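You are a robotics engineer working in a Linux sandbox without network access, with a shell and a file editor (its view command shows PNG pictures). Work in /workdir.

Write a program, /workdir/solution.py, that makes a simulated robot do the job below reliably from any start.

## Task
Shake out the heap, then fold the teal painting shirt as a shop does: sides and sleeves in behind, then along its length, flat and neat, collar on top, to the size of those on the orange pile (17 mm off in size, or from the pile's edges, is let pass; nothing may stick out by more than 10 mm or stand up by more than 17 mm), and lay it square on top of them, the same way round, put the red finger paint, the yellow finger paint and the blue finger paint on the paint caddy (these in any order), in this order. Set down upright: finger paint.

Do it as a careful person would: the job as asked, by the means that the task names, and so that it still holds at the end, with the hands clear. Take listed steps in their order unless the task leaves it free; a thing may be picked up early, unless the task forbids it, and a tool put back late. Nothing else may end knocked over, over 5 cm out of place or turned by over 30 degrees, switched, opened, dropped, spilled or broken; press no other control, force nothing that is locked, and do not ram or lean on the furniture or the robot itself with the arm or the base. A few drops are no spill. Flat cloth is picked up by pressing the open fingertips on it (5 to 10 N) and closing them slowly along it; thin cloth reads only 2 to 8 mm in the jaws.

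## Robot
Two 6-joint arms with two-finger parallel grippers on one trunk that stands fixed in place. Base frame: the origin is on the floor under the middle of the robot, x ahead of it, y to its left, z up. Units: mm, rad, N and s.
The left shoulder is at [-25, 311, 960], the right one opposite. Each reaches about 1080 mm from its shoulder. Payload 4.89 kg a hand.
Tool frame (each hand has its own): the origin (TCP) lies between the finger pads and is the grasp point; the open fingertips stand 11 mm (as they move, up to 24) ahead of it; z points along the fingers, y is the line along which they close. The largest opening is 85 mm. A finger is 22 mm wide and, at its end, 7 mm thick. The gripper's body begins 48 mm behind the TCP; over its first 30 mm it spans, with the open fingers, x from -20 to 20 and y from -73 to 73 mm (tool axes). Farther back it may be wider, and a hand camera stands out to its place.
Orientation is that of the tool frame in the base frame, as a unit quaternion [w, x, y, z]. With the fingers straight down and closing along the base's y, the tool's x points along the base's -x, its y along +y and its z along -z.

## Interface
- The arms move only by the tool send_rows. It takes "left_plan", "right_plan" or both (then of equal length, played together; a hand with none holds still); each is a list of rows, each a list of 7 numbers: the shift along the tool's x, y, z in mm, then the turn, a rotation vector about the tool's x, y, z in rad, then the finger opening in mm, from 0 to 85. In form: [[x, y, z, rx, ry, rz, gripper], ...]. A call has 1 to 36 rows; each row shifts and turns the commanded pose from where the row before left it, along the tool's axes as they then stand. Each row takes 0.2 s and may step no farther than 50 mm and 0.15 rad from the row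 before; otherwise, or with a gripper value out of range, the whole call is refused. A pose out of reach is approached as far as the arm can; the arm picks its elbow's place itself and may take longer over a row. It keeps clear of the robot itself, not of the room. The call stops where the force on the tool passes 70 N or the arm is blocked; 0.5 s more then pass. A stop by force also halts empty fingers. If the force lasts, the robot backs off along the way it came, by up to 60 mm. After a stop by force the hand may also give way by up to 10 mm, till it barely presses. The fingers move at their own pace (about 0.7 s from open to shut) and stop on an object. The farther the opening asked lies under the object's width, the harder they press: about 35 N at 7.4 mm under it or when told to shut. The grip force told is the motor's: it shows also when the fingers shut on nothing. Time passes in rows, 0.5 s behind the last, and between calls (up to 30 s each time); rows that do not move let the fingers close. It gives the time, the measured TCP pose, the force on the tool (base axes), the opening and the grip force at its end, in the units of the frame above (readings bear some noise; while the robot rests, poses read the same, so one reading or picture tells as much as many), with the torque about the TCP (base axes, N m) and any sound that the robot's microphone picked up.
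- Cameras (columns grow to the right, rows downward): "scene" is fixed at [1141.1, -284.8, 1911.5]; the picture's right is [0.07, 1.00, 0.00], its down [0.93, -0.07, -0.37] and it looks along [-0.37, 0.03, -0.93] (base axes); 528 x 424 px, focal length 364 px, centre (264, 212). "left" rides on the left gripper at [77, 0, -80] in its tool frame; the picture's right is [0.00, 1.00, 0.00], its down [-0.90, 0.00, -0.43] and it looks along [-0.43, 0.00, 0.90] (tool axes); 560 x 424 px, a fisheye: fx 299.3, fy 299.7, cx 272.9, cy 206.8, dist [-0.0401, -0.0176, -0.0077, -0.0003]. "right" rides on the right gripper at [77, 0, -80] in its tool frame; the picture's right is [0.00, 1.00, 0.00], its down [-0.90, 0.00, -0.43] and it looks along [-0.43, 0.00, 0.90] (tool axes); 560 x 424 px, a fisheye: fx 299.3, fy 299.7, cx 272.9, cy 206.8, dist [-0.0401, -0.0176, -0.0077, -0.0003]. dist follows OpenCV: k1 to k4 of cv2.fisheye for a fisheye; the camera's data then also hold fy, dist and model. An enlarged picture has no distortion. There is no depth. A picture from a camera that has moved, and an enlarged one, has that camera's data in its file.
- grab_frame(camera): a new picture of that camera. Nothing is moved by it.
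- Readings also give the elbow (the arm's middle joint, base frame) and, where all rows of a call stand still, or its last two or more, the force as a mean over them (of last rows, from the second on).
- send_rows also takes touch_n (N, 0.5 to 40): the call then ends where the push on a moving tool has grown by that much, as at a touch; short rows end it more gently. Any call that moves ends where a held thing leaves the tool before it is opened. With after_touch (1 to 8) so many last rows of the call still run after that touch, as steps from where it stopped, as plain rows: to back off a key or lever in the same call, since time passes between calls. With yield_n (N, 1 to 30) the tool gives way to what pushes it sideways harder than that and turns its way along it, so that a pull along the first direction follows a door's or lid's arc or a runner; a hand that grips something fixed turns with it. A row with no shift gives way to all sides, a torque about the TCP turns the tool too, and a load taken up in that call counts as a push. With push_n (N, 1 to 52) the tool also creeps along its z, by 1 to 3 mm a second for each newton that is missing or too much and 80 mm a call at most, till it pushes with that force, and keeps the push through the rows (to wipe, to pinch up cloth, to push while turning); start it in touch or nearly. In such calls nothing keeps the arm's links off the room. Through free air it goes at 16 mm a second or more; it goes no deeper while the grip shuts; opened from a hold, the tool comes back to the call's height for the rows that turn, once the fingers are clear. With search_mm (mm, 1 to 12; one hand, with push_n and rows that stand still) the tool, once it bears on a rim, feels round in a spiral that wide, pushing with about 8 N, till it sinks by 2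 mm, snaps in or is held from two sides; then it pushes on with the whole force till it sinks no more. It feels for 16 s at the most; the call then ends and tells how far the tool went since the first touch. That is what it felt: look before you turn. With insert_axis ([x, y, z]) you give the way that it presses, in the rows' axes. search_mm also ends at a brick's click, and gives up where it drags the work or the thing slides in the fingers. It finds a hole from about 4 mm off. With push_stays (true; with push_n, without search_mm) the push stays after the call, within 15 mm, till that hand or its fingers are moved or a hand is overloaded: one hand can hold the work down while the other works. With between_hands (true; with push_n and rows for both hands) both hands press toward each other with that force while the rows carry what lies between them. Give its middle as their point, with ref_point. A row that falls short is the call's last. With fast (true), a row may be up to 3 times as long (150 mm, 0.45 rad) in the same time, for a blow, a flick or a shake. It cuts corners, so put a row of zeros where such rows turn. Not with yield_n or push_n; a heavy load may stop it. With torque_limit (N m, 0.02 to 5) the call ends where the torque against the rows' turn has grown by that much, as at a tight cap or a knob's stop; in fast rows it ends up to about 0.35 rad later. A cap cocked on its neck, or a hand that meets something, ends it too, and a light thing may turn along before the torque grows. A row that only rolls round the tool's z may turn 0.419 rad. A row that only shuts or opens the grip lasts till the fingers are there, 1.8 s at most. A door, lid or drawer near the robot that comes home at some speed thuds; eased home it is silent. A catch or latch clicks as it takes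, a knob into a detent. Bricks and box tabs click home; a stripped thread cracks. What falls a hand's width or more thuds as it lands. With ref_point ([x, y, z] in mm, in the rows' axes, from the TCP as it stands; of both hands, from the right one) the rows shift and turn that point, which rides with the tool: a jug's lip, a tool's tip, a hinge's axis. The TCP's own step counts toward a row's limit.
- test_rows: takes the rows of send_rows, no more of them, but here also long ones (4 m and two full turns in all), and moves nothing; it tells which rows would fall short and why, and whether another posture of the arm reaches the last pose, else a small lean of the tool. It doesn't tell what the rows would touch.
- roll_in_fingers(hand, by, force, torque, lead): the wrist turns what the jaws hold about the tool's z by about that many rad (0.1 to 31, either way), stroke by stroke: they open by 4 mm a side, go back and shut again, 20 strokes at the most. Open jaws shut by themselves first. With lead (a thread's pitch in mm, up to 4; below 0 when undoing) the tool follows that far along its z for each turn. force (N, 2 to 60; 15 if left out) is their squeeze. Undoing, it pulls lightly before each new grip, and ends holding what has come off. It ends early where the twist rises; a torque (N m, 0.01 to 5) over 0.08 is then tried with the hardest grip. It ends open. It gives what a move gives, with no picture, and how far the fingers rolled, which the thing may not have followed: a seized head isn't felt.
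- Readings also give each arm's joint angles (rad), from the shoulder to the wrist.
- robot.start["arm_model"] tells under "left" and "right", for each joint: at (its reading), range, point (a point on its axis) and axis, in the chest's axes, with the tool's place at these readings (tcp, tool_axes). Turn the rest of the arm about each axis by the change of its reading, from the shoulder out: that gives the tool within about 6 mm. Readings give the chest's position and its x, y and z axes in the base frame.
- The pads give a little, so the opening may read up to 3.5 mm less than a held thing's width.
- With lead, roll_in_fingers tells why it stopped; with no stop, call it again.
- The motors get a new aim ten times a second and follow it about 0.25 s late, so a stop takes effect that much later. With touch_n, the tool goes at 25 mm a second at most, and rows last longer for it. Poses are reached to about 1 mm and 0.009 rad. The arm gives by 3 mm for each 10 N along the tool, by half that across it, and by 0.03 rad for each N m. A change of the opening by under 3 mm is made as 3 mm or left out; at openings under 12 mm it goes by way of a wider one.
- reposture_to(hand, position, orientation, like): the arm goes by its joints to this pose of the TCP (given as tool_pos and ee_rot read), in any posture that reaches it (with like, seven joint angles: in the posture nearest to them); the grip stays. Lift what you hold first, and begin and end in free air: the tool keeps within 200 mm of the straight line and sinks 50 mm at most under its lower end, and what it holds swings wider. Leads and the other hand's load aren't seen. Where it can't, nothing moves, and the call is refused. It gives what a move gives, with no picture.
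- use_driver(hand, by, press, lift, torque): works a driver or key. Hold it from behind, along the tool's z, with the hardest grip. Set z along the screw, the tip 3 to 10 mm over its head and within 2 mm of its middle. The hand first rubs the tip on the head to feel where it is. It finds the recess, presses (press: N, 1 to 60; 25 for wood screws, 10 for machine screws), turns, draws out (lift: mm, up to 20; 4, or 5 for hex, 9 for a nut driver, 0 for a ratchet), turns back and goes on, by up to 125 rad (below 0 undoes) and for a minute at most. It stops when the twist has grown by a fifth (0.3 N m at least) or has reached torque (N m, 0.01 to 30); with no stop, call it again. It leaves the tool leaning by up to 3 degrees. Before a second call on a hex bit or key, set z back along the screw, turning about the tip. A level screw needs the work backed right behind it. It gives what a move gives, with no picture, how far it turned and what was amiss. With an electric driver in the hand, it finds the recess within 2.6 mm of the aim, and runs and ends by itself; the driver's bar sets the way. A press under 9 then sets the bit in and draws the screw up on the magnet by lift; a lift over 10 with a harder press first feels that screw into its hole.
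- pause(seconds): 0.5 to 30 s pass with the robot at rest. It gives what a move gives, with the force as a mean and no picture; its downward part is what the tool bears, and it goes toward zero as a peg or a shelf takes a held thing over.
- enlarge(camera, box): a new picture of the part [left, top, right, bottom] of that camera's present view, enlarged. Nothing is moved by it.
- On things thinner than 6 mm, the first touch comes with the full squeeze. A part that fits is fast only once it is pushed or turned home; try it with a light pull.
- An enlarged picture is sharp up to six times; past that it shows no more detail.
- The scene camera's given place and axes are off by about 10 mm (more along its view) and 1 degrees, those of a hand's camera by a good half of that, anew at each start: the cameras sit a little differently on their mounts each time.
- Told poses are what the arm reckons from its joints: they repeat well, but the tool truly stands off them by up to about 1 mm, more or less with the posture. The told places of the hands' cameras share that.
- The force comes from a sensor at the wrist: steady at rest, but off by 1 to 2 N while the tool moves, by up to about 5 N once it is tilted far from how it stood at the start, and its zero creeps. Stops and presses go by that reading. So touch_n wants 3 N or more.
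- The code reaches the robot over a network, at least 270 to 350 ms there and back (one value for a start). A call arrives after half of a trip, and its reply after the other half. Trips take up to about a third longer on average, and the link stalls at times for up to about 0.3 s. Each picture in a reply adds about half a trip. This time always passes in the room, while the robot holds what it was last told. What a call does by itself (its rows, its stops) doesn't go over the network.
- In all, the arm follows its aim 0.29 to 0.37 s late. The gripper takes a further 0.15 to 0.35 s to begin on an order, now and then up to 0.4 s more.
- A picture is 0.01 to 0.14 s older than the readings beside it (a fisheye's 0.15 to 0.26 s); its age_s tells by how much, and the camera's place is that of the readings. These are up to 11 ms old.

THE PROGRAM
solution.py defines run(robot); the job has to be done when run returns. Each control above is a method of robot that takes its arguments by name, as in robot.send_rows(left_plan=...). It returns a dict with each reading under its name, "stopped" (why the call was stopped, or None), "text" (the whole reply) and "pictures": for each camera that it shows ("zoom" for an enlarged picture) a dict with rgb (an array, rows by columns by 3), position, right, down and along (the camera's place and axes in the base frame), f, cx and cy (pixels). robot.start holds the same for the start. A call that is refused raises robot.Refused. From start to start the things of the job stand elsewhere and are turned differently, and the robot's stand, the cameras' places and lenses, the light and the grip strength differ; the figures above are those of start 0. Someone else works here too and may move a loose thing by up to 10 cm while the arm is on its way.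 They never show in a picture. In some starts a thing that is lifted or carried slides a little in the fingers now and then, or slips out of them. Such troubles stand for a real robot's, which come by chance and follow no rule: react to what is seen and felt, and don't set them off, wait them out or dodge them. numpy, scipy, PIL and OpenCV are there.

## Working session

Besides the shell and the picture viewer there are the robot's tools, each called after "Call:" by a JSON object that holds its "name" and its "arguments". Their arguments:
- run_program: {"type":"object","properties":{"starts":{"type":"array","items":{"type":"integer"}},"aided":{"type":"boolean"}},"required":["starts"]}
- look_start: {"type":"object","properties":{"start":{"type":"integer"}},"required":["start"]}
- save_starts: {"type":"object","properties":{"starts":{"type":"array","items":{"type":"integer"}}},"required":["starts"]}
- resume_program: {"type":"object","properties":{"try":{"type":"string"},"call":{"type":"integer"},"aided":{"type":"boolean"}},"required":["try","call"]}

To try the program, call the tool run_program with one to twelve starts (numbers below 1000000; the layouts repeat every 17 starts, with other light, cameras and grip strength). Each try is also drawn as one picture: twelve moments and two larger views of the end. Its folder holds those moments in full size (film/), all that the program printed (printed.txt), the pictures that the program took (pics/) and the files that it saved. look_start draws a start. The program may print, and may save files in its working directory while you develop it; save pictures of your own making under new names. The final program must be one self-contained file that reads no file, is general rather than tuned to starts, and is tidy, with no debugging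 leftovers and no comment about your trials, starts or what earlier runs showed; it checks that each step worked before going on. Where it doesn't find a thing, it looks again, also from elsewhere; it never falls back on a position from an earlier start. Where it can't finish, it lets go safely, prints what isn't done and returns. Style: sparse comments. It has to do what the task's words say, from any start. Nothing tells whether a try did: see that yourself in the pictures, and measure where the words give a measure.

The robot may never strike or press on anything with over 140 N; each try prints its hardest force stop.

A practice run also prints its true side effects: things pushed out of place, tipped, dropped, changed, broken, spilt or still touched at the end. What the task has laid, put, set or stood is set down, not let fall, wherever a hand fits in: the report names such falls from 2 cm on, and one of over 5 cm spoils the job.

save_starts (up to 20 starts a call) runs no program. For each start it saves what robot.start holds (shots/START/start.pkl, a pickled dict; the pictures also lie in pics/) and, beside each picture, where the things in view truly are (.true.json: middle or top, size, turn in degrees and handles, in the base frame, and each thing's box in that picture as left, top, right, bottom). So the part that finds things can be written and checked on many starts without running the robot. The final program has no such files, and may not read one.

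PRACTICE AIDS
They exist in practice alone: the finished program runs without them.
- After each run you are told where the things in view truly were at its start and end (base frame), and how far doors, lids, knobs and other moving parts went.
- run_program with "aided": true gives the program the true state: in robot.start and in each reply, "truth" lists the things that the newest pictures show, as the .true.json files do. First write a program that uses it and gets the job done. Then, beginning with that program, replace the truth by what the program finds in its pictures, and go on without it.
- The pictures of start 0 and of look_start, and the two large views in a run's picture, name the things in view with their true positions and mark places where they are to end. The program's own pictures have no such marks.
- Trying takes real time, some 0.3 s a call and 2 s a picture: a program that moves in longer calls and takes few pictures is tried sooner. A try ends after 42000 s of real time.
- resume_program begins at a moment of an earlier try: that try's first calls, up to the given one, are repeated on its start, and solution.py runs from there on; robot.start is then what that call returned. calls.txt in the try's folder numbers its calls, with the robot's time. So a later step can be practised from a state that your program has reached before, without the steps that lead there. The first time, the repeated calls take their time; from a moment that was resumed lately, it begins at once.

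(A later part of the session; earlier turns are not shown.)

```bash
cd /workdir && wc -l src/* dev/*.py && ls runs
```

```text
  103 src/a_geom.py
  172 src/b_cam.py
  118 src/c_rig.py
   26 dev/dbg.py
   26 dev/dry.py
   14 dev/e1.py
   18 dev/e2.py
   40 dev/e3.py
   27 dev/e4.py
   20 dev/e5.py
   27 dev/e6.py
   60 dev/e7.py
    6 dev/e8.py
    6 dev/hook.py
   18 dev/kin.py
  108 dev/lib0.py
   10 dev/mont.py
    9 dev/pk.py
    6 dev/starts.py
   27 dev/tcal.py
   18 dev/top.py
   22 dev/tpile.py
   25 dev/x1.py
   34 dev/x2.py
   60 dev/x3.py
 1000 total
002_start0
003_start16
003_start2
003_start4
003_start7
004_start0
004_start1
004_start12
004_start14
004_start16
004_start2
004_start4
004_start5
004_start9
005_start17
005_start20
005_start22
005_start24
005_start28
005_start30
005_start31
006_start0
007_start0
008_start0
009_start0
009_start1
009_start12
009_start14
009_start2
009_start9
010_start0
```

```bash
cd /workdir && cat src/a_geom.py src/c_rig.py
```

```text
import cv2
import numpy as np
from scipy import ndimage
from scipy.optimize import least_squares
from scipy.spatial.transform import Rotation

rad = np.radians
UP = np.array([0.0, 0.0, 1.0])
DOWN = np.diag([-1.0, 1.0, -1.0])
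HANDS = ("left", "right")
SIDE = {"left": 1, "right": -1}


class Trouble(Exception):
    """A step did not work and cannot be made good."""


# ---------------------------------------------------------------- geometry

def unit(v):
    v = np.asarray(v, float)
    return v / (np.linalg.norm(v) + 1e-12)


def turn(vector):
    return Rotation.from_rotvec(vector).as_matrix()


def turn_of(R):
    return Rotation.from_matrix(R).as_rotvec()


def rz(angle):
    return turn([0, 0, angle])


def heading(angle):
    return np.array([np.cos(angle), np.sin(angle), 0.0])


def azimuth(v):
    return np.arctan2(v[1], v[0])


def wrap(angle):
    return (angle + np.pi) % (2 * np.pi) - np.pi


def at(p, z):
    return np.array([p[0], p[1], z], float)


def ease(u):
    return u * u * (3 - 2 * u)


def blend(R0, R1, u):
    return R0 @ turn(u * turn_of(R0.T @ R1))


def aim(az, tilt=0.0, roll=0.0):
    """Fingers leaning from straight down toward az; with no roll they close across az."""
    return rz(az) @ turn([0, -tilt, 0]) @ DOWN @ rz(roll)


def frame(along, closing):
    z = unit(along)
    y = unit(closing - z * np.dot(closing, z))
    return np.column_stack([np.cross(y, z), y, z])


def outward(hand, p):
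    """Azimuth of the arm's plane when its wrist is over p."""
    w = np.asarray(p[:2], float) - [60, 420 * SIDE[hand]]
    return azimuth(w) + SIDE[hand] * np.arcsin(min(1.0, 134 / np.linalg.norm(w)))


def joints(hand, p, R):
    """Joint angles for a tool pose, and the reach in mm that is then left."""
    M = np.diag([1.0, SIDE[hand], 1.0])
    z, x = M @ R[:, 2], M @ R[:, 0]
    w = M @ np.asarray(p, float) - 242 * z - [60, 420, 960]
    q1 = -azimuth(w) - np.arcsin(min(1.0, 134 / np.hypot(w[0], w[1])))
    d, n = heading(-q1), heading(-q1 - np.pi / 2)
    q5 = np.arccos(np.clip(z @ n, -0.9999, 0.9999))
    u = z - np.cos(q5) * n
    phi = np.arctan2(-u @ d, -u[2])
    axis = np.cos(phi) * d - np.sin(phi) * UP
    w = w - 100 * axis
    length = np.hypot(w @ d, w[2])
    q3 = np.arccos(np.clip((length ** 2 - 425 ** 2 - 392 ** 2) / (2 * 425 * 392), -1, 1))
    q2 = np.arctan2(w @ d, w[2]) - np.arctan2(392 * np.sin(q3), 425 + 392 * np.cos(q3))
    q4 = (q2 + q3 - phi + 1.3) % (2 * np.pi) - 1.3
    q6 = np.arctan2(x @ np.cross(z, axis), -x @ axis)
    return np.array([q1, q2, 0.0, q3, q4, q5, q6]), 817 - length


def spare(hand, p, R):
    """How comfortably a pose is reached, in mm; below zero it is not."""
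    q, left = joints(hand, p, R)
    return min(left, 300 * (2.95 - abs(q[6])), 300 * (np.sin(q[5]) - 0.25), 300 * (2.6 - q[3]))


# ---------------------------------------------------------------- motion

class Path:
    """The rows of one hand, as poses in the base frame."""

    def __init__(self, hand, p, R, grip):
        self.hand, self.p, self.R, self.grip, self.rows = hand, p, R, grip, []

    def add(self, p, R, grip=None):
        self.p, self.R = np.asarray(p, float), R
        self.grip = self.grip if grip is None else float(grip)
        self.rows.append((self.p, self.R, self.grip))
        return self

    def to(self, p=None, R=None, grip=None, step=45.0, rows=1, smooth=False):
        p0, R0 = self.p, self.R
        p, R = p0 if p is None else np.asarray(p, float), R0 if R is None else R
        if step:
            need = max(np.linalg.norm(p - p0) / step, np.linalg.norm(turn_of(R0.T @ R)) / 0.14)
            rows = max(rows, int(np.ceil(need * (1.5 if smooth else 1.0))))
        for u in np.arange(1, rows + 1) / rows:
            u = ease(u) if smooth else u
            self.add(p0 + (p - p0) * u, blend(R0, R, u), grip)
        return self

    def by(self, shift, **options):
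        return self.to(self.p + shift, **options)

    def wait(self, rows):
        for _ in range(rows):
            self.add(self.p, self.R)
        return self

    def jaws(self, grip, rows=3, shift=(0, 0, 0.2)):
        """Works the fingers evenly; the small shift keeps the rows at their usual pace."""
        p0, g0 = self.p, self.grip
        for u in np.arange(1, rows + 1) / rows:
            self.add(p0 + u * np.asarray(shift), self.R, g0 + (grip - g0) * u)
        return self


class Rig:
    """The robot, with the poses that it was last told and the cameras' corrections."""

    def __init__(self, robot):
        self.robot, self.reading = robot, robot.start
        self.mounts = {name: np.zeros(6) for name in ("scene",) + HANDS}
        self.told = {hand: self.measured(hand) for hand in HANDS}
        self.grip = {hand: min(85.0, self.opening(hand)) for hand in HANDS}

    def measured(self, hand):
        w, x, y, z = self.reading[hand + "_ee_rot"]
        return np.array(self.reading[hand + "_tool_pos"], float), Rotation.from_quat([x, y, z, w]).as_matrix()

    def opening(self, hand):
        return self.reading[hand + "_opening"]

    def force(self, hand):
        return np.array(self.reading[hand + "_force"], float)

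    def call(self, name, **arguments):
        reply = getattr(self.robot, name)(**arguments)
        if "left_tool_pos" in reply:
            self.reading = reply
        return reply

    def path(self, hand):
        return Path(hand, *self.told[hand], self.grip[hand])

    def play(self, *paths, **options):
        """Runs the paths together; tells whether they ran to their end."""
        count = max(len(path.rows) for path in paths)
        limit = 3 if options.get("fast") else 1
        wanted, paths = paths, [self.path(path.hand) for path in paths]
        for rows in zip(*(path.wait(count - len(path.rows)).rows for path in wanted)):
            parts = max(max(np.linalg.norm(p - path.p) / 49, np.linalg.norm(turn_of(path.R.T @ R)) / 0.147)
                        for path, (p, R, _) in zip(paths, rows))
            for path, row in zip(paths, rows):
                path.to(*row, rows=max(1, int(np.ceil(parts / limit))), step=None)
        for first in range(0, len(paths[0].rows), 36):
            plans = {}
            for path in paths:
                p, R = self.told[path.hand]
                plans[path.hand + "_plan"] = plan = []
                for q, S, grip in path.rows[first:first + 36]:
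                    plan.append([float(v) for v in (*(R.T @ (q - p)), *turn_of(R.T @ S), grip)])
                    p, R = q, S
            stopped = self.call("send_rows", **plans, **options)["stopped"]
            whole = not stopped
            for path in paths:
                p, R, self.grip[path.hand] = path.rows[first:first + 36][-1]
                now = self.measured(path.hand)
                arrived = np.linalg.norm(now[0] - p) < 12 and np.linalg.norm(turn_of(now[1].T @ R)) < 0.06
                self.told[path.hand] = (p, R) if arrived and not stopped and "push_n" not in options else now
                whole = whole and (arrived or "push_n" in options)
            if not whole:
                return False
        return True

    def swing_to(self, hand, p, R):
        """A move by the joints, for large turns in free air."""
        x, y, z, w = Rotation.from_matrix(R).as_quat()
        self.call("reposture_to", hand=hand, position=[float(v) for v in p], orientation=[w, x, y, z],
                  like=[float(q) for q in joints(hand, p, R)[0]])
        self.told[hand] = self.measured(hand)

    def picture(self, camera):
        return Picture(self.call("grab_frame", camera=camera)["pictures"][camera], camera, self.mounts)

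    def close_up(self, overview, points):
        """An enlarged scene picture that takes in the points."""
        uv = overview.pixels(points)
        size = overview.rgb.shape[1::-1]
        low, high = np.clip(uv.min(0), 0, size), np.clip(uv.max(0), 0, size)
        reply = self.call("enlarge", camera="scene", box=[int(v) for v in (*low, *high)])
        return Picture(reply["pictures"]["zoom"], "scene", self.mounts)
```

```bash
cd /workdir && cat dev/dbg.py dev/x1.py dev/x3.py dev/e7.py dev/e8.py dev/starts.py dev/mk.sh
```

```text
import time, pickle
def log(*a):
    with open('log.txt', 'a') as f: print(*a, file=f)
def I(v): return [int(round(x)) for x in v]
def shirt_of(reply):
    for t in reply.get('truth', []):
        if 'teal' in t['name']: return t
_call = Rig.call
def _logged(s, name, **k):
    t = time.time(); o = _call(s, name, **k); l = s.reading; s.n = getattr(s, 'n', 0) + 1
    T = shirt_of(o); extra = ''
    if T:
        if T['own_corners'] != getattr(s, 'truth', {}).get('own_corners'): extra = ' T' + ''.join(str(I(c)) for c in T['own_corners'] + [T['neck']]).replace(' ', '') + f" {T['lies_open']} {T['top_z']:.0f}"
        s.truth = T
    log(f"{s.n} {name[:4]} r{time.time()-t:.0f} t={o.get('time')} {(o.get('stopped') or '')[:70]}" + ''.join(
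        f"|{h[0]}{I(l[h+'_tool_pos'])}F{I(l[h+'_force'])}o{l[h+'_opening']}".replace(' ', '') for h in HANDS if h + '_plan' in k or k.get('hand') == h) + extra)
    return o
Rig.call = _logged
def save(name, rgb): cv2.imwrite(name + '.png', np.ascontiguousarray(rgb[..., ::-1]))
def tip_pose(P, R, z, opening=30):
    """TCP such that the lowest finger edge is at P, height z."""
    low = R @ [0, 0, 23.8] + R[:, 0] * (-10.7 * np.clip(R[2, 0] * 8, -1, 1))
    return at(P, z) - low
def snap(rig, ov, name, c, half=280):
    g = Map(c, half, 745, 1.0); z = rig.close_up(ov, g.points[::g.shape[0] - 1, ::g.shape[1] - 1].reshape(-1, 3) * [1, 1, 1])
    im = z.sample(g.points).copy(); im[::50, ::5] = 255; im[::5, ::50] = 255; save(name, im); return z

def oc(rig): return np.array(rig.truth['own_corners'] + [rig.truth['neck']], float)
def go(rig, *paths, **k):
    for p in paths:
        m, i = min((spare(p.hand, r[0], r[1]), i) for i, r in enumerate(p.rows)); q, left = joints(p.hand, *p.rows[i][:2])
        if m < 3: log('   SPARE', getattr(rig, 'n', 0) + 1, p.hand, i, '/', len(p.rows), round(m), I(p.rows[i][0]), q.round(2), round(left))
    ok = rig.play(*paths, **k)
    if not ok: log('   SHORT', rig.reading['text'][:300].replace('\n', ' '))
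    return ok
def pic(rig, cam, name):
    p = rig.picture(cam); PICS.append((name, cam, p.data, oc(rig), {h: rig.measured(h) for h in HANDS})); pickle.dump(PICS, open('pics.pkl', 'wb')); return p
PICS = []
def top(rig, ov, name, c, half=300):
    z = snap(rig, ov, name, c, half); PICS.append((name, 'scene', z.data, None, None)); pickle.dump(PICS, open('pics.pkl', 'wb')); return z
def fit_az(hand, p, az):
    o = outward(hand, p); return o + wrap(az - o)
def lean(hand, P, z, az=None, roll=0, least=0, margin=8):
    for t in range(least, 71, 2):
        R = aim(outward(hand, P) if az is None else az, rad(t), roll)
        if spare(hand, tip_pose(P, R, z), R) > margin: break
    return R
def yaw_to(path, az0, az1, **k):
    n = max(1, int(np.ceil(abs(az1 - az0) / .14 * 1.3)))
    for u in np.arange(1, n + 1) / n: path.add(path.p, aim(az0 + (az1 - az0) * (.5 * u + .5 * ease(u))))
    return path

def tool_at(H, R): return np.asarray(H, float) - 22 * R[:, 2]
def leaned(hand, H, R0, margin=30):
    axis = np.cross(heading(outward(hand, H)), UP); best = None
    for t in np.arange(0, 86):
        R = turn(axis * rad(t)) @ R0; left = joints(hand, tool_at(H, R), R)[1]
        if left > margin - t * 0.3: return R
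        if best is None or left > best[0]: best = left, R
    return best[1]
def carry(paths, keys):
    """keys: (middle, azimuth of left->right, span, height difference, yaws, rows)"""
    l, r = paths
    for (a, b) in zip(keys, keys[1:]):
        for u in np.arange(1, b[-1] + 1) / b[-1]:
            m, az, span, dz, yl, yr = [np.asarray(p, float) * (1 - u) + np.asarray(q, float) * u for p, q in zip(a[:-1], b[:-1])]
            e = heading(az) * span / 2 + UP * dz / 2
            for p, H, y in ((l, m - e, yl), (r, m + e, yr)):
                R = leaned(p.hand, H, aim(y)); p.add(tool_at(H, R), R)
    return l, r
def pinch2(rig, A, RA, B, RB, op=30, z=739):
    l, r = rig.path('left'), rig.path('right')
    for p, P, R in ((l, A, RA), (r, B, RB)): p.to(tip_pose(P, R, 810), R, op)
    n = max(len(l.rows), len(r.rows))
    for p, P, R in ((l, A, RA), (r, B, RB)): p.wait(n - len(p.rows)).to(tip_pose(P, R, 752), rows=3).to(tip_pose(P, R, z), rows=3).wait(1)
    go(rig, l, r); go(rig, rig.path('left').to(grip=0), rig.path('right').to(grip=0))
def both(rig): return rig.path('left'), rig.path('right')
def lay2(rig, ov, C, edge, pr):
    q = oc(rig); v = unit(at(q[1] - q[0], 0)); u = np.cross(v, UP)
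    A, B = q[1] - 6 * v + 12 * u, q[0] + 6 * v + 12 * u
    pinch2(rig, A, aim(rad(-90)), B, aim(rad(-90)))
    span = np.linalg.norm((A - B)[:2]); m = (A + B) / 2; a0 = azimuth(B - A); xm = edge + 20 + span / 2
    y0 = max(pr - 450, 420 - np.sqrt(1005 ** 2 - (edge - 40) ** 2)); y1 = y0 + 425; h = np.pi / 2
    K = [(at(m, 742), a0, span, 0, -h, -h, 0), (at(m, 800), a0, span, 0, -h, -h, 2), (at(m, 1030) + [90, 30, 0], a0, span, 0, -h, -h, 6), (at(m, 1230) + [90, 60, 0], a0, span, 0, -h, -h, 6),
         ([xm, y0 + 30, 1215], 0, span, 0, -.6, 0, 14), ([xm, y0, 1215], 0, span, 0, -.6, 0, 2), ([xm, y0, 1215], 0, span, 0, -.6, 0, 4)]
    go(rig, *carry(both(rig), K)); pic(rig, 'scene', 'hem')
    K = [K[-1], ([xm, y0 + 10, 1165], 0, span, 0, -.6, 0, 2), ([xm, y1 - 50, 810], 0, span, 0, -.3, 0, 16), ([xm, y1 + 5, 775], 0, span - 5, 45, -.3, 0, 4)]
    l, r = carry(both(rig), K)
    l.jaws(24, 1).wait(2).by([0, 15, 60]).to([520, pr + 330, 1000]); r.jaws(24, 1).wait(2).by([0, 15, 80]).to([600, pr - 560, 1020])
    go(rig, l, r); top(rig, ov, 's1', C)
def sides(rig, ov, C, edge, pr):
    q = oc(rig); u = unit(at((q[0] + q[1]) / 2 - q[4], 0)); v = np.cross(UP, u)
    A = q[1] - 62 * v - 14 * u; B = q[4] + 92 * v + 22 * u; log('pinch', I(A), I(B))
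    az = azimuth(-u); h = np.pi / 2
    pinch2(rig, A, aim(az), B, aim(az + np.pi))
    span = np.linalg.norm((A - B)[:2]) + 3; m = (A + B) / 2; a0 = azimuth(B - A); xn = edge + 25; w = 184; ym = pr - 35 - span / 2
    k = lambda x, z, n: ([x, ym, 740 + z], -h, span, 0, -h, h, n)
    K = [(at(m, 742), a0, span, 0, az, az + np.pi, 0), (at(m, 790), a0, span, 0, -h, h, 2), (at(m, 1020) + [60, 0, 0], -h, span, 0, -h, h, 8), (at(m, 1130) + [30, 0, 0], -h, span, 0, -h, h, 4), k(xn + 30, 360, 6), k(xn + 30, 360, 4)]
    go(rig, *carry(both(rig), K)); pic(rig, 'scene', 'lineA')
    K = [K[-1], k(xn + 36, 330, 2), k(xn + w + 8, w, 8), k(xn + w + 8, w, 1), k(xn + 60, 60, 8), k(xn - 8, 8, 6)]
    l, r = carry(both(rig), K)
    for p, y in ((l, 200), (r, -560)): p.jaws(20, 1).wait(2).by([-5, 0, 50], rows=2).to([520, pr + y, 1000])
    go(rig, l, r); top(rig, ov, 's2', C)
    return np.array([xn + w / 2, ym - span / 2 - 47 + 222])
def length(rig, ov, C, M):
    R = aim(0)
    go(rig, rig.path('right').to(tip_pose(M, R, 810), R, 40).to(tip_pose(M, R, 760), rows=2).to(tip_pose(M, R, 740), rows=4).wait(1)); go(rig, rig.path('right').to(grip=0))
    go(rig, rig.path('right').to(tip_pose(M, R, 990), step=25).wait(3), rig.path('left').to([M[0] - 60, M[1] + 250, 880], aim(rad(-70), rad(60)), 85)); pic(rig, 'left', 'pack')
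    R2 = turn([-.9, 0, 0]) @ R
    go(rig, rig.path('right').to(tip_pose(M + [0, 10], R, 955), rows=3).to(tip_pose(M + [0, 215], R2, 756), R2, step=20).jaws(25, 1).wait(2).by(-50 * R2[:, 2]).by([0, 0, 80]).to([520, M[1] - 200, 1000]), rig.path('left').by([-100, 250, 100]))
    top(rig, ov, 's3', C)

def run(robot):
    rig = Rig(robot); ov = rig.picture('scene'); L = layout(rig); var = L % 2
    edge, pr = EDGE[L], PR[L]; C = [edge + 180, pr - 230]
    c = np.array(rig.truth['centre']); tip = oc(rig)[2]; d = unit(at(c - tip, 0)); az = azimuth(d) - np.pi / 2
    P = tip + 8 * d; R = aim(az); log('layout', L, 'var', var, 'az', az)
    HL, HR = np.array([520., 60, 1335]), np.array([520., -60, 1335])
    RA, LA = aim(rad(80), rad(60)), aim(rad(-80), rad(60))
    l = rig.path('left').to(tip_pose(P, R, 880), R, 32).to(tip_pose(P, R, 752), step=30).to(tip_pose(P, R, 739.5), rows=3).wait(1)
    r = rig.path('right').to([540, -260, 900], RA, 60)
    go(rig, l, r); go(rig, rig.path('left').to(grip=0))
    l = rig.path('left').to(at(P, 1000) - [20, 0, 0]).to([600, 200, 1260], step=40).to(HL, smooth=True).wait(4)
    go(rig, l); pic(rig, 'right', 'hangL')
    v = oc(rig)[3] - oc(rig)[0]; az1 = fit_az('left', HL, az + rad(260) - azimuth(v))
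    az1 = outward('left', HL) + np.clip(az1 - outward('left', HL), -2.9, 2.9)
    go(rig, yaw_to(rig.path('left'), az, az1).wait(4)); pic(rig, 'right', 'hangL2')
    g = oc(rig)[3] + [0, 0, 6]
    go(rig, rig.path('right').to(g - 90 * RA[:, 2], RA, 55)); pic(rig, 'right', 'near')
    g = oc(rig)[3] + [0, 0, 6]
    go(rig, rig.path('right').to(g, step=25).to(grip=0))
    l, r = rig.path('left'), rig.path('right'); l0, r0 = l.p, r.p
    azl = fit_az('left', HL, az1)
    for u in np.arange(1, 25) / 24:
        u = ease(u); s = np.sin(np.pi * u); w = (1 - np.cos(np.pi * u)) / 2
        l.add(l0 + (np.array([500, 60, 930]) - l0) * w + [0, 150 * s, 0], aim(azl + np.clip(rad(-45) - azl, -2, 2) * u, rad(35) * u))
        r.add(r0 + (HR - r0) * w - [0, 150 * s, 0], aim(rad(80 - 35 * u), rad(60) * (1 - u)))
    l.jaws(45, 1).wait(3).to(l.p + [0, 100, 0]); go(rig, l, r)
    go(rig, rig.path('left').to([540, 220, 1010], LA, 40)); pic(rig, 'left', 'hangR')
    azr = rad(45)
    if var:
        for a in (-45, -90 - 45):
            go(rig, yaw_to(rig.path('right'), azr, rad(a)).wait(3)); azr = rad(a); pic(rig, 'left', 'turn')
    v = oc(rig)[0] - HR; az1 = fit_az('right', HR, azr + rad(100) - azimuth(v))
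    az1 = outward('right', HR) + np.clip(az1 - outward('right', HR), -2.9, 2.9)
    go(rig, yaw_to(rig.path('right'), azr, az1).wait(4)); pic(rig, 'left', 'hangR2')
    g = oc(rig)[0]
    go(rig, rig.path('left').to(g - 90 * LA[:, 2], LA, 40)); pic(rig, 'left', 'near')
    g = oc(rig)[0]
    go(rig, rig.path('left').to(g, step=25).to(grip=0)); pic(rig, 'left', 'held')
    span = np.linalg.norm(rig.told['left'][0] - rig.told['right'][0]); dy = np.sqrt(span ** 2 - 70 ** 2); log('span', span)
    yl = pr - 35; x0 = edge - 40
    l, r = rig.path('left'), rig.path('right')
    n = 26
    l0, r0 = l.p, r.p; m0 = (l0 + r0) / 2; m1 = np.array([x0 - 20, yl - dy / 2, 1090]); e0 = (r0 - l0) / span; e1 = unit([0, -dy, 70])
    for u in np.arange(1, n + 1) / n:
        u = ease(u); e = unit(e0 + (e1 - e0) * u) * (span - 25 * np.sin(np.pi * u)) / 2; m = m0 + (m1 - m0) * u
        l.add(m - e, blend(LA, aim(rad(-55), rad(40)), u)); r.add(m + e, aim(az1 + (rad(60) - az1) * u, rad(15) * u))
    go(rig, l, r)
    l, r = rig.path('left'), rig.path('right')
    for dz in (60, -90, 0, 90, -90, 0, 30, 0, 0, 0): l.by([0, 0, dz]  , step=150); r.by([0, 0, dz], step=150)
    go(rig, l, r, fast=True); pic(rig, 'scene', 'two')
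    xh = min(edge + 290, 60 + np.sqrt(1050 ** 2 - (420 - yl) ** 2))
    RL = lean('left', [xh, yl], 760, least=20); RR = lean('right', [xh + 70, yl - dy], 750, least=20)
    l, r = rig.path('left'), rig.path('right')
    l.to([x0, yl, 900], rows=6).to(tip_pose([xh, yl], RL, 760), RL, rows=14, smooth=True); r.to([x0, yl - dy, 970], rows=6).to(tip_pose([xh + 70, yl - dy], RR, 750), RR, rows=14, smooth=True)
    go(rig, l, r)
    l, r = rig.path('left'), rig.path('right')
    l.jaws(30, 1).wait(2).by([-30, 25, 70]).to([520, yl + 200, 1000]); r.jaws(30, 1).wait(2).by([0, 0, 70]).to([520, yl - 560, 1000])
    go(rig, l, r); top(rig, ov, 's1', C)
    sides(rig, ov, C, edge, pr)

def run(robot):
    rig = Rig(robot); ov = rig.picture('scene'); edge, pr = 570, -120; C = [edge + 200, pr - 170]
    lay2(rig, ov, C, edge, pr)
    M = sides(rig, ov, C, edge, pr)
    length(rig, ov, C, M)

LAY = {0:(737,237),1:(866,495),2:(747,443),3:(861,192),4:(735,435),5:(789,138),6:(748,143),7:(791,491),8:(802,238),9:(815,247),10:(850,389),11:(817,239),12:(799,245),13:(854,490),14:(787,341),15:(824,398),16:(788,496)}
EDGE = {0:570,1:648,2:600,3:665,4:570,5:580,6:600,7:660,8:600,9:578,10:675,11:585,12:587,13:665,14:585,15:640,16:642}
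PR = {5:-230,6:-190,3:-185,11:-170,9:-130,0:-120,12:-120,8:-90,14:-40,10:0,15:40,2:70,4:90,7:100,16:100,1:110,13:130}
def layout(b):
    c = b.truth['centre']; return min(LAY, key=lambda k: np.hypot(LAY[k][0] - c[0], LAY[k][1] - c[1]))
#!/bin/bash
cd /workdir; cat src/[a-y]_*.py dev/dbg.py "$@" > solution.py; python3 -c "compile(open('solution.py').read(),'s','exec')"
```

```bash
cd /workdir && cat src/b_cam.py && cat runs/010_start0/log.txt && ls runs/010_start0 runs/010_start0/* | head -60; cat runs/010_start0/calls.txt | tail -20 | cut -c1-400
```

```text
# ---------------------------------------------------------------- pictures

class Picture:
    """A picture whose camera pose is read through the mount corrections found so far."""

    def __init__(self, data, camera, mounts):
        self.data, self.camera, self.mounts = data, camera, mounts
        self.rgb = np.ascontiguousarray(data["rgb"])
        self.fisheye = data.get("model") == "fisheye"
        self.focal = np.array([data["f"], data.get("fy", data["f"])])
        self.centre = np.array([data["cx"], data["cy"]]) - 0.5
        axes = np.column_stack([data["right"], data["down"], data["along"]])
        self.axes = Rotation.from_matrix(axes).as_matrix()

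    def pose(self):
        fix = self.mounts[self.camera]
        return np.asarray(self.data["position"]) + self.axes @ fix[:3], self.axes @ turn(fix[3:])

    def _bend(self, t):
        return t * (1 + sum(k * t ** (2 * i + 2) for i, k in enumerate(self.data["dist"])))

    def pixels(self, points):
        origin, axes = self.pose()
        c = (np.asarray(points, float) - origin) @ axes
        if self.fisheye:
            r = np.hypot(c[..., 0], c[..., 1]) + 1e-9
            t = np.arctan2(r, c[..., 2])
            scale = np.where(t < 1.15, self._bend(t), 9.0) / r
        else:
            scale = 1 / np.maximum(c[..., 2], 1e-3)
        return self.centre + self.focal * c[..., :2] * scale[..., None]

    def rays(self, pixels):
        v = (np.asarray(pixels, float) - self.centre) / self.focal
        if self.fisheye:
            r = np.linalg.norm(v, axis=-1) + 1e-9
            grid = np.linspace(0, 1.3, 400)
            v = v * (np.tan(np.interp(r, self._bend(grid), grid)) / r)[..., None]
        d = np.concatenate([v, np.ones_like(v[..., :1])], -1) @ self.pose()[1].T
        return d / np.linalg.norm(d, axis=-1, keepdims=True)

    def on_plane(self, pixels, z):
        origin, d = self.pose()[0], self.rays(pixels)
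        return origin + d * ((z - origin[2]) / d[..., 2])[..., None]

    def sample(self, points, image=None):
        uv = self.pixels(points).astype(np.float32)
        return cv2.remap(self.rgb if image is None else image, uv[..., 0], uv[..., 1], cv2.INTER_LINEAR)


class Map:
    """A level grid: rows run along the base's x, columns along its y."""

    def __init__(self, centre, half, z, step=1.0):
        half = np.broadcast_to(half, 2)
        self.origin, self.z, self.step = np.asarray(centre[:2], float) - half, z, step
        self.shape = tuple(int(2 * h / step) for h in half)
        self.points = self.place(np.moveaxis(np.indices(self.shape), 0, -1))

    def place(self, cells):
        xy = self.origin + np.asarray(cells, float) * self.step
        return np.concatenate([xy, np.full_like(xy[..., :1], self.z)], -1)

    def cell(self, points):
        return (np.asarray(points, float)[..., :2] - self.origin) / self.step

    def read(self, image, points):
        cells = np.moveaxis(self.cell(points), -1, 0)
        return ndimage.map_coordinates(image.astype(np.float32), cells, order=1, mode="nearest")


def hsv(rgb):
    h, s, v = np.moveaxis(cv2.cvtColor(rgb.astype(np.float32) / 255, cv2.COLOR_RGB2HSV), -1, 0)
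    return h, s, v


def is_wood(rgb):
    h, s, v = hsv(rgb)
    return (h > 15) & (h < 58) & (s > 0.08) & (s < 0.66) & (v > 0.25)


def disc(radius):
    return cv2.getStructuringElement(cv2.MORPH_ELLIPSE, (2 * int(radius) + 1,) * 2)


def opened(mask, radius):
    return cv2.morphologyEx(mask.astype(np.uint8), cv2.MORPH_OPEN, disc(radius)) > 0


def closed(mask, radius):
    return cv2.morphologyEx(mask.astype(np.uint8), cv2.MORPH_CLOSE, disc(radius)) > 0


def blobs(mask, least=1):
    """The connected parts of a mask, the largest first."""
    labels, count = ndimage.label(mask)
    sizes = np.bincount(labels.ravel(), minlength=count + 1)[1:]
    return [labels == i + 1 for i in np.argsort(-sizes) if sizes[i] >= least]


# ---------------------------------------------------------------- calibration on the table's grain

def grain(picture, grid):
    rgb = picture.sample(grid.points)
    origin = picture.pose()[0]
    steep = np.linalg.norm(grid.points - origin, axis=-1) < 1.75 * (origin[2] - grid.z)
    good = cv2.erode((is_wood(rgb) & steep).astype(np.uint8), disc(3))
    tone = np.log(rgb[..., 1:].astype(np.float32).sum(-1) + 20)

    def smooth(sigma):
        weight = good.astype(np.float32)
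        return cv2.GaussianBlur(tone * weight, (0, 0), sigma) / (cv2.GaussianBlur(weight, (0, 0), sigma) + 1e-4)

    fine = (smooth(0.8) - smooth(3.0)) * good
    # The grain runs mostly one way; weighting the changes along it pins down both directions.
    return fine + 2.5 * cv2.Sobel(cv2.GaussianBlur(fine, (0, 0), 1.0), -1, 1, 0, ksize=1) * good, good


def match_grain(a, b, grid, reach, half=20):
    """Places in a, where they show in b, and how sharply that is known."""
    (ta, ga), (tb, gb) = a, b
    found, pad = [], half + reach
    both = cv2.blur((ga & gb).astype(np.float32), (2 * half, 2 * half))
    for i in range(pad, grid.shape[0] - pad, half + 4):
        for j in range(pad, grid.shape[1] - pad, half + 4):
            if both[i, j] < 0.85:
                continue
            score = cv2.matchTemplate(tb[i - pad:i + pad, j - pad:j + pad],
                                      ta[i - half:i + half, j - half:j + half], cv2.TM_CCOEFF_NORMED)
            r, c = np.unravel_index(np.argmax(score), score.shape)
            if score[r, c] < 0.6 or not (0 < r < 2 * reach and 0 < c < 2 * reach):
                continue
            s = score[r - 1:r + 2, c - 1:c + 2].astype(float)
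            cross = (s[0, 2] + s[2, 0] - s[0, 0] - s[2, 2]) / 4
            curve = np.array([[2 * s[1, 1] - s[0, 1] - s[2, 1], cross], [cross, 2 * s[1, 1] - s[1, 0] - s[1, 2]]])
            if np.linalg.eigvalsh(curve)[0] < 0.01:
                continue
            shift = np.linalg.solve(curve, [(s[2, 1] - s[0, 1]) / 2, (s[1, 2] - s[1, 0]) / 2])
            found.append((grid.place([i, j]), grid.place([i + r - reach, j + c - reach] + shift),
                          np.linalg.cholesky(curve / 0.15).T))
    return found


def calibrate(pictures, mounts, grid):
    """Corrects the mounts so that all pictures agree on the table top; gives the matches per camera."""
    names = list(mounts)
    prior = np.concatenate([[9, 9, 14, .014, .014, .014] if n == "scene" else [4, 4, 5, .008, .008, .008]
                            for n in names])
    for reach, loose in ((22, 3.0), (8, 1.0), (3, 0.6)):
        grains = [grain(p, grid) for p in pictures]
        pairs = []
        for i, a in enumerate(pictures):
            for j, b in enumerate(pictures[:i]):
                if a.camera == b.camera == "scene":
                    continue
                found = match_grain(grains[i], grains[j], grid, reach)
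                if len(found) >= 3:
                    pa, pb, weight = map(np.array, zip(*found))
                    pairs.append((a, a.pixels(pa), b, b.pixels(pb), weight))

        def residuals(x):
            mounts.update(zip(names, (x * prior).reshape(-1, 6)))
            gaps = [np.einsum("nij,nj->ni", w, (a.on_plane(ua, grid.z) - b.on_plane(ub, grid.z))[:, :2]).ravel()
                    for a, ua, b, ub, w in pairs]
            return np.concatenate(gaps + [0.4 * loose * x])

        start = np.concatenate([mounts[n] for n in names]) / prior
        fit = least_squares(residuals, start, loss="cauchy" if reach < 20 else "soft_l1", f_scale=loose, max_nfev=30)
        residuals(fit.x)
    return {n: sum(len(ua) for a, ua, b, _, _ in pairs if n in (a.camera, b.camera)) for n in names}


1 grab r1 t=None  T[635,-525,742][633,-205,751][917,-163,749][899,-582,745][812,-353,746] 0.7 774
2 send r11 t=60.9 |l[645,-211,765]F[-1,1,4]o30.4|r[647,-519,765]F[-1,0,6]o30.8 T[635,-525,743][634,-204,750][917,-163,749][899,-582,745][812,-353,746] 0.7 774
3 send r58 t=66.8 |l[645,-211,766]F[1,0,5]o3.0|r[648,-519,766]F[1,0,7]o3.4 T[648,-527,743][644,-210,750][903,-160,749][897,-584,743][802,-353,746] 0.67 773
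4 send r71 t=74.7 |l[579,-408,1230]F[2,0,1]o3.0|r[891,-434,1235]F[-1,2,0]o3.4 T[908,-435,1218][586,-418,1219][556,-454,893][928,-451,867][726,-418,812] 0.13 1233
   SHORT time: 74.7 left_tool_pos: [579.3, -408.2, 1229.8] left_ee_rot: [0.351, 0.266, 0.869, -0.226] left_force: [2.3, -0.1, 1.4] left_wrist_torque: [0.21, 0.32, -0.08] left_opening: 3.0 left_grip_force: 10.4 left_joint angles: [0.873, 0.923, 0.0, 0.401, 2.189, 1.573, 0.278] left_elbow: [272.0, 156.0, 1215.
5 grab r3 t=None  T[908,-435,1218][586,-418,1219][559,-457,893][914,-481,870][726,-425,812] 0.11 1233
6 send r12 t=76.4 |l[580,-408,1229]F[2,1,1]o3.0|r[891,-432,1226]F[-1,0,0]o3.4 T[908,-433,1208][586,-418,1218][547,-450,892][909,-469,859][714,-424,807] 0.11 1232
   SHORT time: 76.4 left_tool_pos: [579.6, -408.0, 1228.8] left_ee_rot: [0.351, 0.266, 0.869, -0.226] left_force: [2.1, 0.6, 1.2] left_wrist_torque: [0.12, 0.28, -0.09] left_opening: 3.0 left_grip_force: 10.4 left_joint angles: [0.873, 0.923, 0.0, 0.407, 2.192, 1.573, 0.278] left_elbow: [272.0, 156.0, 1217.2
7 enla r5 t=None  T[908,-433,1207][586,-418,1218][549,-445,892][920,-460,858][714,-423,807] 0.12 1232
pinch [567, -479, 1218] [743, -333, 807]
   SPARE 8 left 19 / 27 -114 [567, -479, 834] [ 0.93  1.45  0.    0.    1.45  1.57 -2.29] -114
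8 send r50 t=79.3 |l[574,-433,1092]F[1,0,2]o30.0|r[790,-366,960]F[0,0,1]o30.4 T[777,-417,793][821,-348,748][651,-374,754][965,-418,741][772,-425,743] 0.25 814
   SHORT time: 79.3 left_tool_pos: [574.2, -433.1, 1091.5] left_ee_rot: [0.276, 0.672, 0.663, -0.181] left_force: [0.6, 0.0, 1.8] left_wrist_torque: [0.19, 0.17, -0.01] left_opening: 30.0 left_grip_force: 0.1 left_joint angles: [0.812, 1.084, 0.0, 0.318, 1.995, 1.232, -0.67] left_elbow: [314.3, 143.1, 1159.0
9 send r4 t=81.0 |l[574,-433,1091]F[1,0,1]o0.0|r[790,-366,960]F[0,0,1]o0.0
10 send r5 t=86.4 |l[560,-469,792]F[0,0,0]o0.0|r[743,-333,796]F[0,0,0]o0.0
   SHORT time: 86.4 left_tool_pos: [560.5, -469.4, 792.5] left_ee_rot: [0.186, 0.06, 0.956, -0.216] left_force: [0.4, 0.1, 0.5] left_wrist_torque: [0.03, 0.1, 0.01] left_opening: 0.0 left_grip_force: 26.6 left_joint angles: [0.927, 1.375, 0.0, 0.457, 2.414, 1.574, 0.801] left_elbow: [305.1, 82.0, 1041.9] rig
11 grab r1 t=None 
12 send r2 t=88.9 |l[566,-442,822]F[1,0,1]o0.0|r[742,-334,798]F[0,0,0]o0.0
   SHORT time: 88.9 left_tool_pos: [566.3, -441.8, 821.8] left_ee_rot: [0.174, 0.126, 0.956, -0.2] left_force: [0.6, 0.0, 1.0] left_wrist_torque: [0.09, 0.15, 0.0] left_opening: 0.0 left_grip_force: 26.4 left_joint angles: [0.894, 1.257, 0.0, 0.604, 2.395, 1.524, 0.646] left_elbow: [308.0, 101.0, 1091.1] rig
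13 enla r1 t=None 
14 send r4 t=94.8 |r[692,-222,831]F[0,-1,0]o39.9
   SHORT time: 94.8 left_tool_pos: [566.3, -441.8, 821.8] left_ee_rot: [0.174, 0.126, 0.956, -0.2] left_force: [0.5, 0.2, 0.9] left_wrist_torque: [0.05, 0.13, 0.0] left_opening: 0.0 left_grip_force: 26.3 left_joint angles: [0.894, 1.257, 0.0, 0.604, 2.396, 1.524, 0.646] left_elbow: [308.0, 101.0, 1091.1] rig
15 send r1 t=96.5 |r[692,-222,831]F[0,0,0]o0.0
16 send r1 t=98.3 |l[571,-397,827]F[0,0,1]o85.1|r[692,-221,840]F[0,0,0]o0.0
   SHORT time: 98.3 left_tool_pos: [571.0, -397.4, 826.9] left_ee_rot: [0.199, 0.162, 0.943, -0.211] left_force: [0.3, 0.2, 0.7] left_wrist_torque: [0.05, 0.1, 0.03] left_opening: 85.1 left_grip_force: 0.0 left_joint angles: [0.853, 1.122, 0.0, 0.901, 2.606, 1.499, 0.536] left_elbow: [306.1, 126.9, 1144.9] r
17 grab r1 t=None 
   SPARE 18 right 26 / 39 -24 [687, 62, 882] [0.67 1.41 0.   0.   0.74 2.23 0.91] -24
18 send r4 t=103.2 |l[471,-148,928]F[0,0,1]o85.1|r[687,-11,803]F[-2,0,2]o0.0
   SHORT time: 103.2 left_tool_pos: [471.2, -148.3, 927.6] left_ee_rot: [0.199, 0.162, 0.943, -0.211] left_force: [0.3, -0.2, 0.7] left_wrist_torque: [0.09, 0.11, 0.04] left_opening: 85.1 left_grip_force: 0.1 left_joint angles: [0.696, 0.442, 0.0, 1.885, 2.896, 1.412, 0.403] left_elbow: [195.0, 298.0, 1344.1
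19 enla r1 t=None 
runs/010_start0/calls.txt
runs/010_start0/film.png
runs/010_start0/log.txt
runs/010_start0/pics.pkl
runs/010_start0/printed.txt
runs/010_start0/s1.png
runs/010_start0/s2.png
runs/010_start0/s3.png
runs/010_start0/solution.py

runs/010_start0:
calls.txt
film
film.png
log.txt
pics
pics.pkl
printed.txt
s1.png
s2.png
s3.png
solution.py

runs/010_start0/film:
00_56s.png
01_57s.png
02_67s.png
03_75s.png
04_75s.png
05_81s.png
06_81s.png
07_86s.png
08_87s.png
09_95s.png
10_103s.png
11_104s.png

runs/010_start0/pics:
033_zoom.json
033_zoom.png
034_scene.json
034_scene.png
040_scene.json
040_scene.png
042_zoom.json
042_zoom.png
048_scene.json
048_scene.png
050_zoom.json
050_zoom.png
055_left.json
055_left.png
058_zoom.json
058_zoom.png
24 56.1 s enlarge
25 56.6 s grab_frame
26 60.9 s send_rows
27 66.8 s send_rows
28 74.7 s send_rows
29 75.0 s grab_frame
30 76.4 s send_rows
31 76.7 s enlarge
32 79.3 s send_rows
33 81.0 s send_rows
34 86.4 s send_rows
35 86.7 s grab_frame
36 88.9 s send_rows
37 89.2 s enlarge
38 94.8 s send_rows
39 96.5 s send_rows
40 98.3 s send_rows
41 98.6 s grab_frame
42 103.2 s send_rows
43 103.6 s enlarge
```

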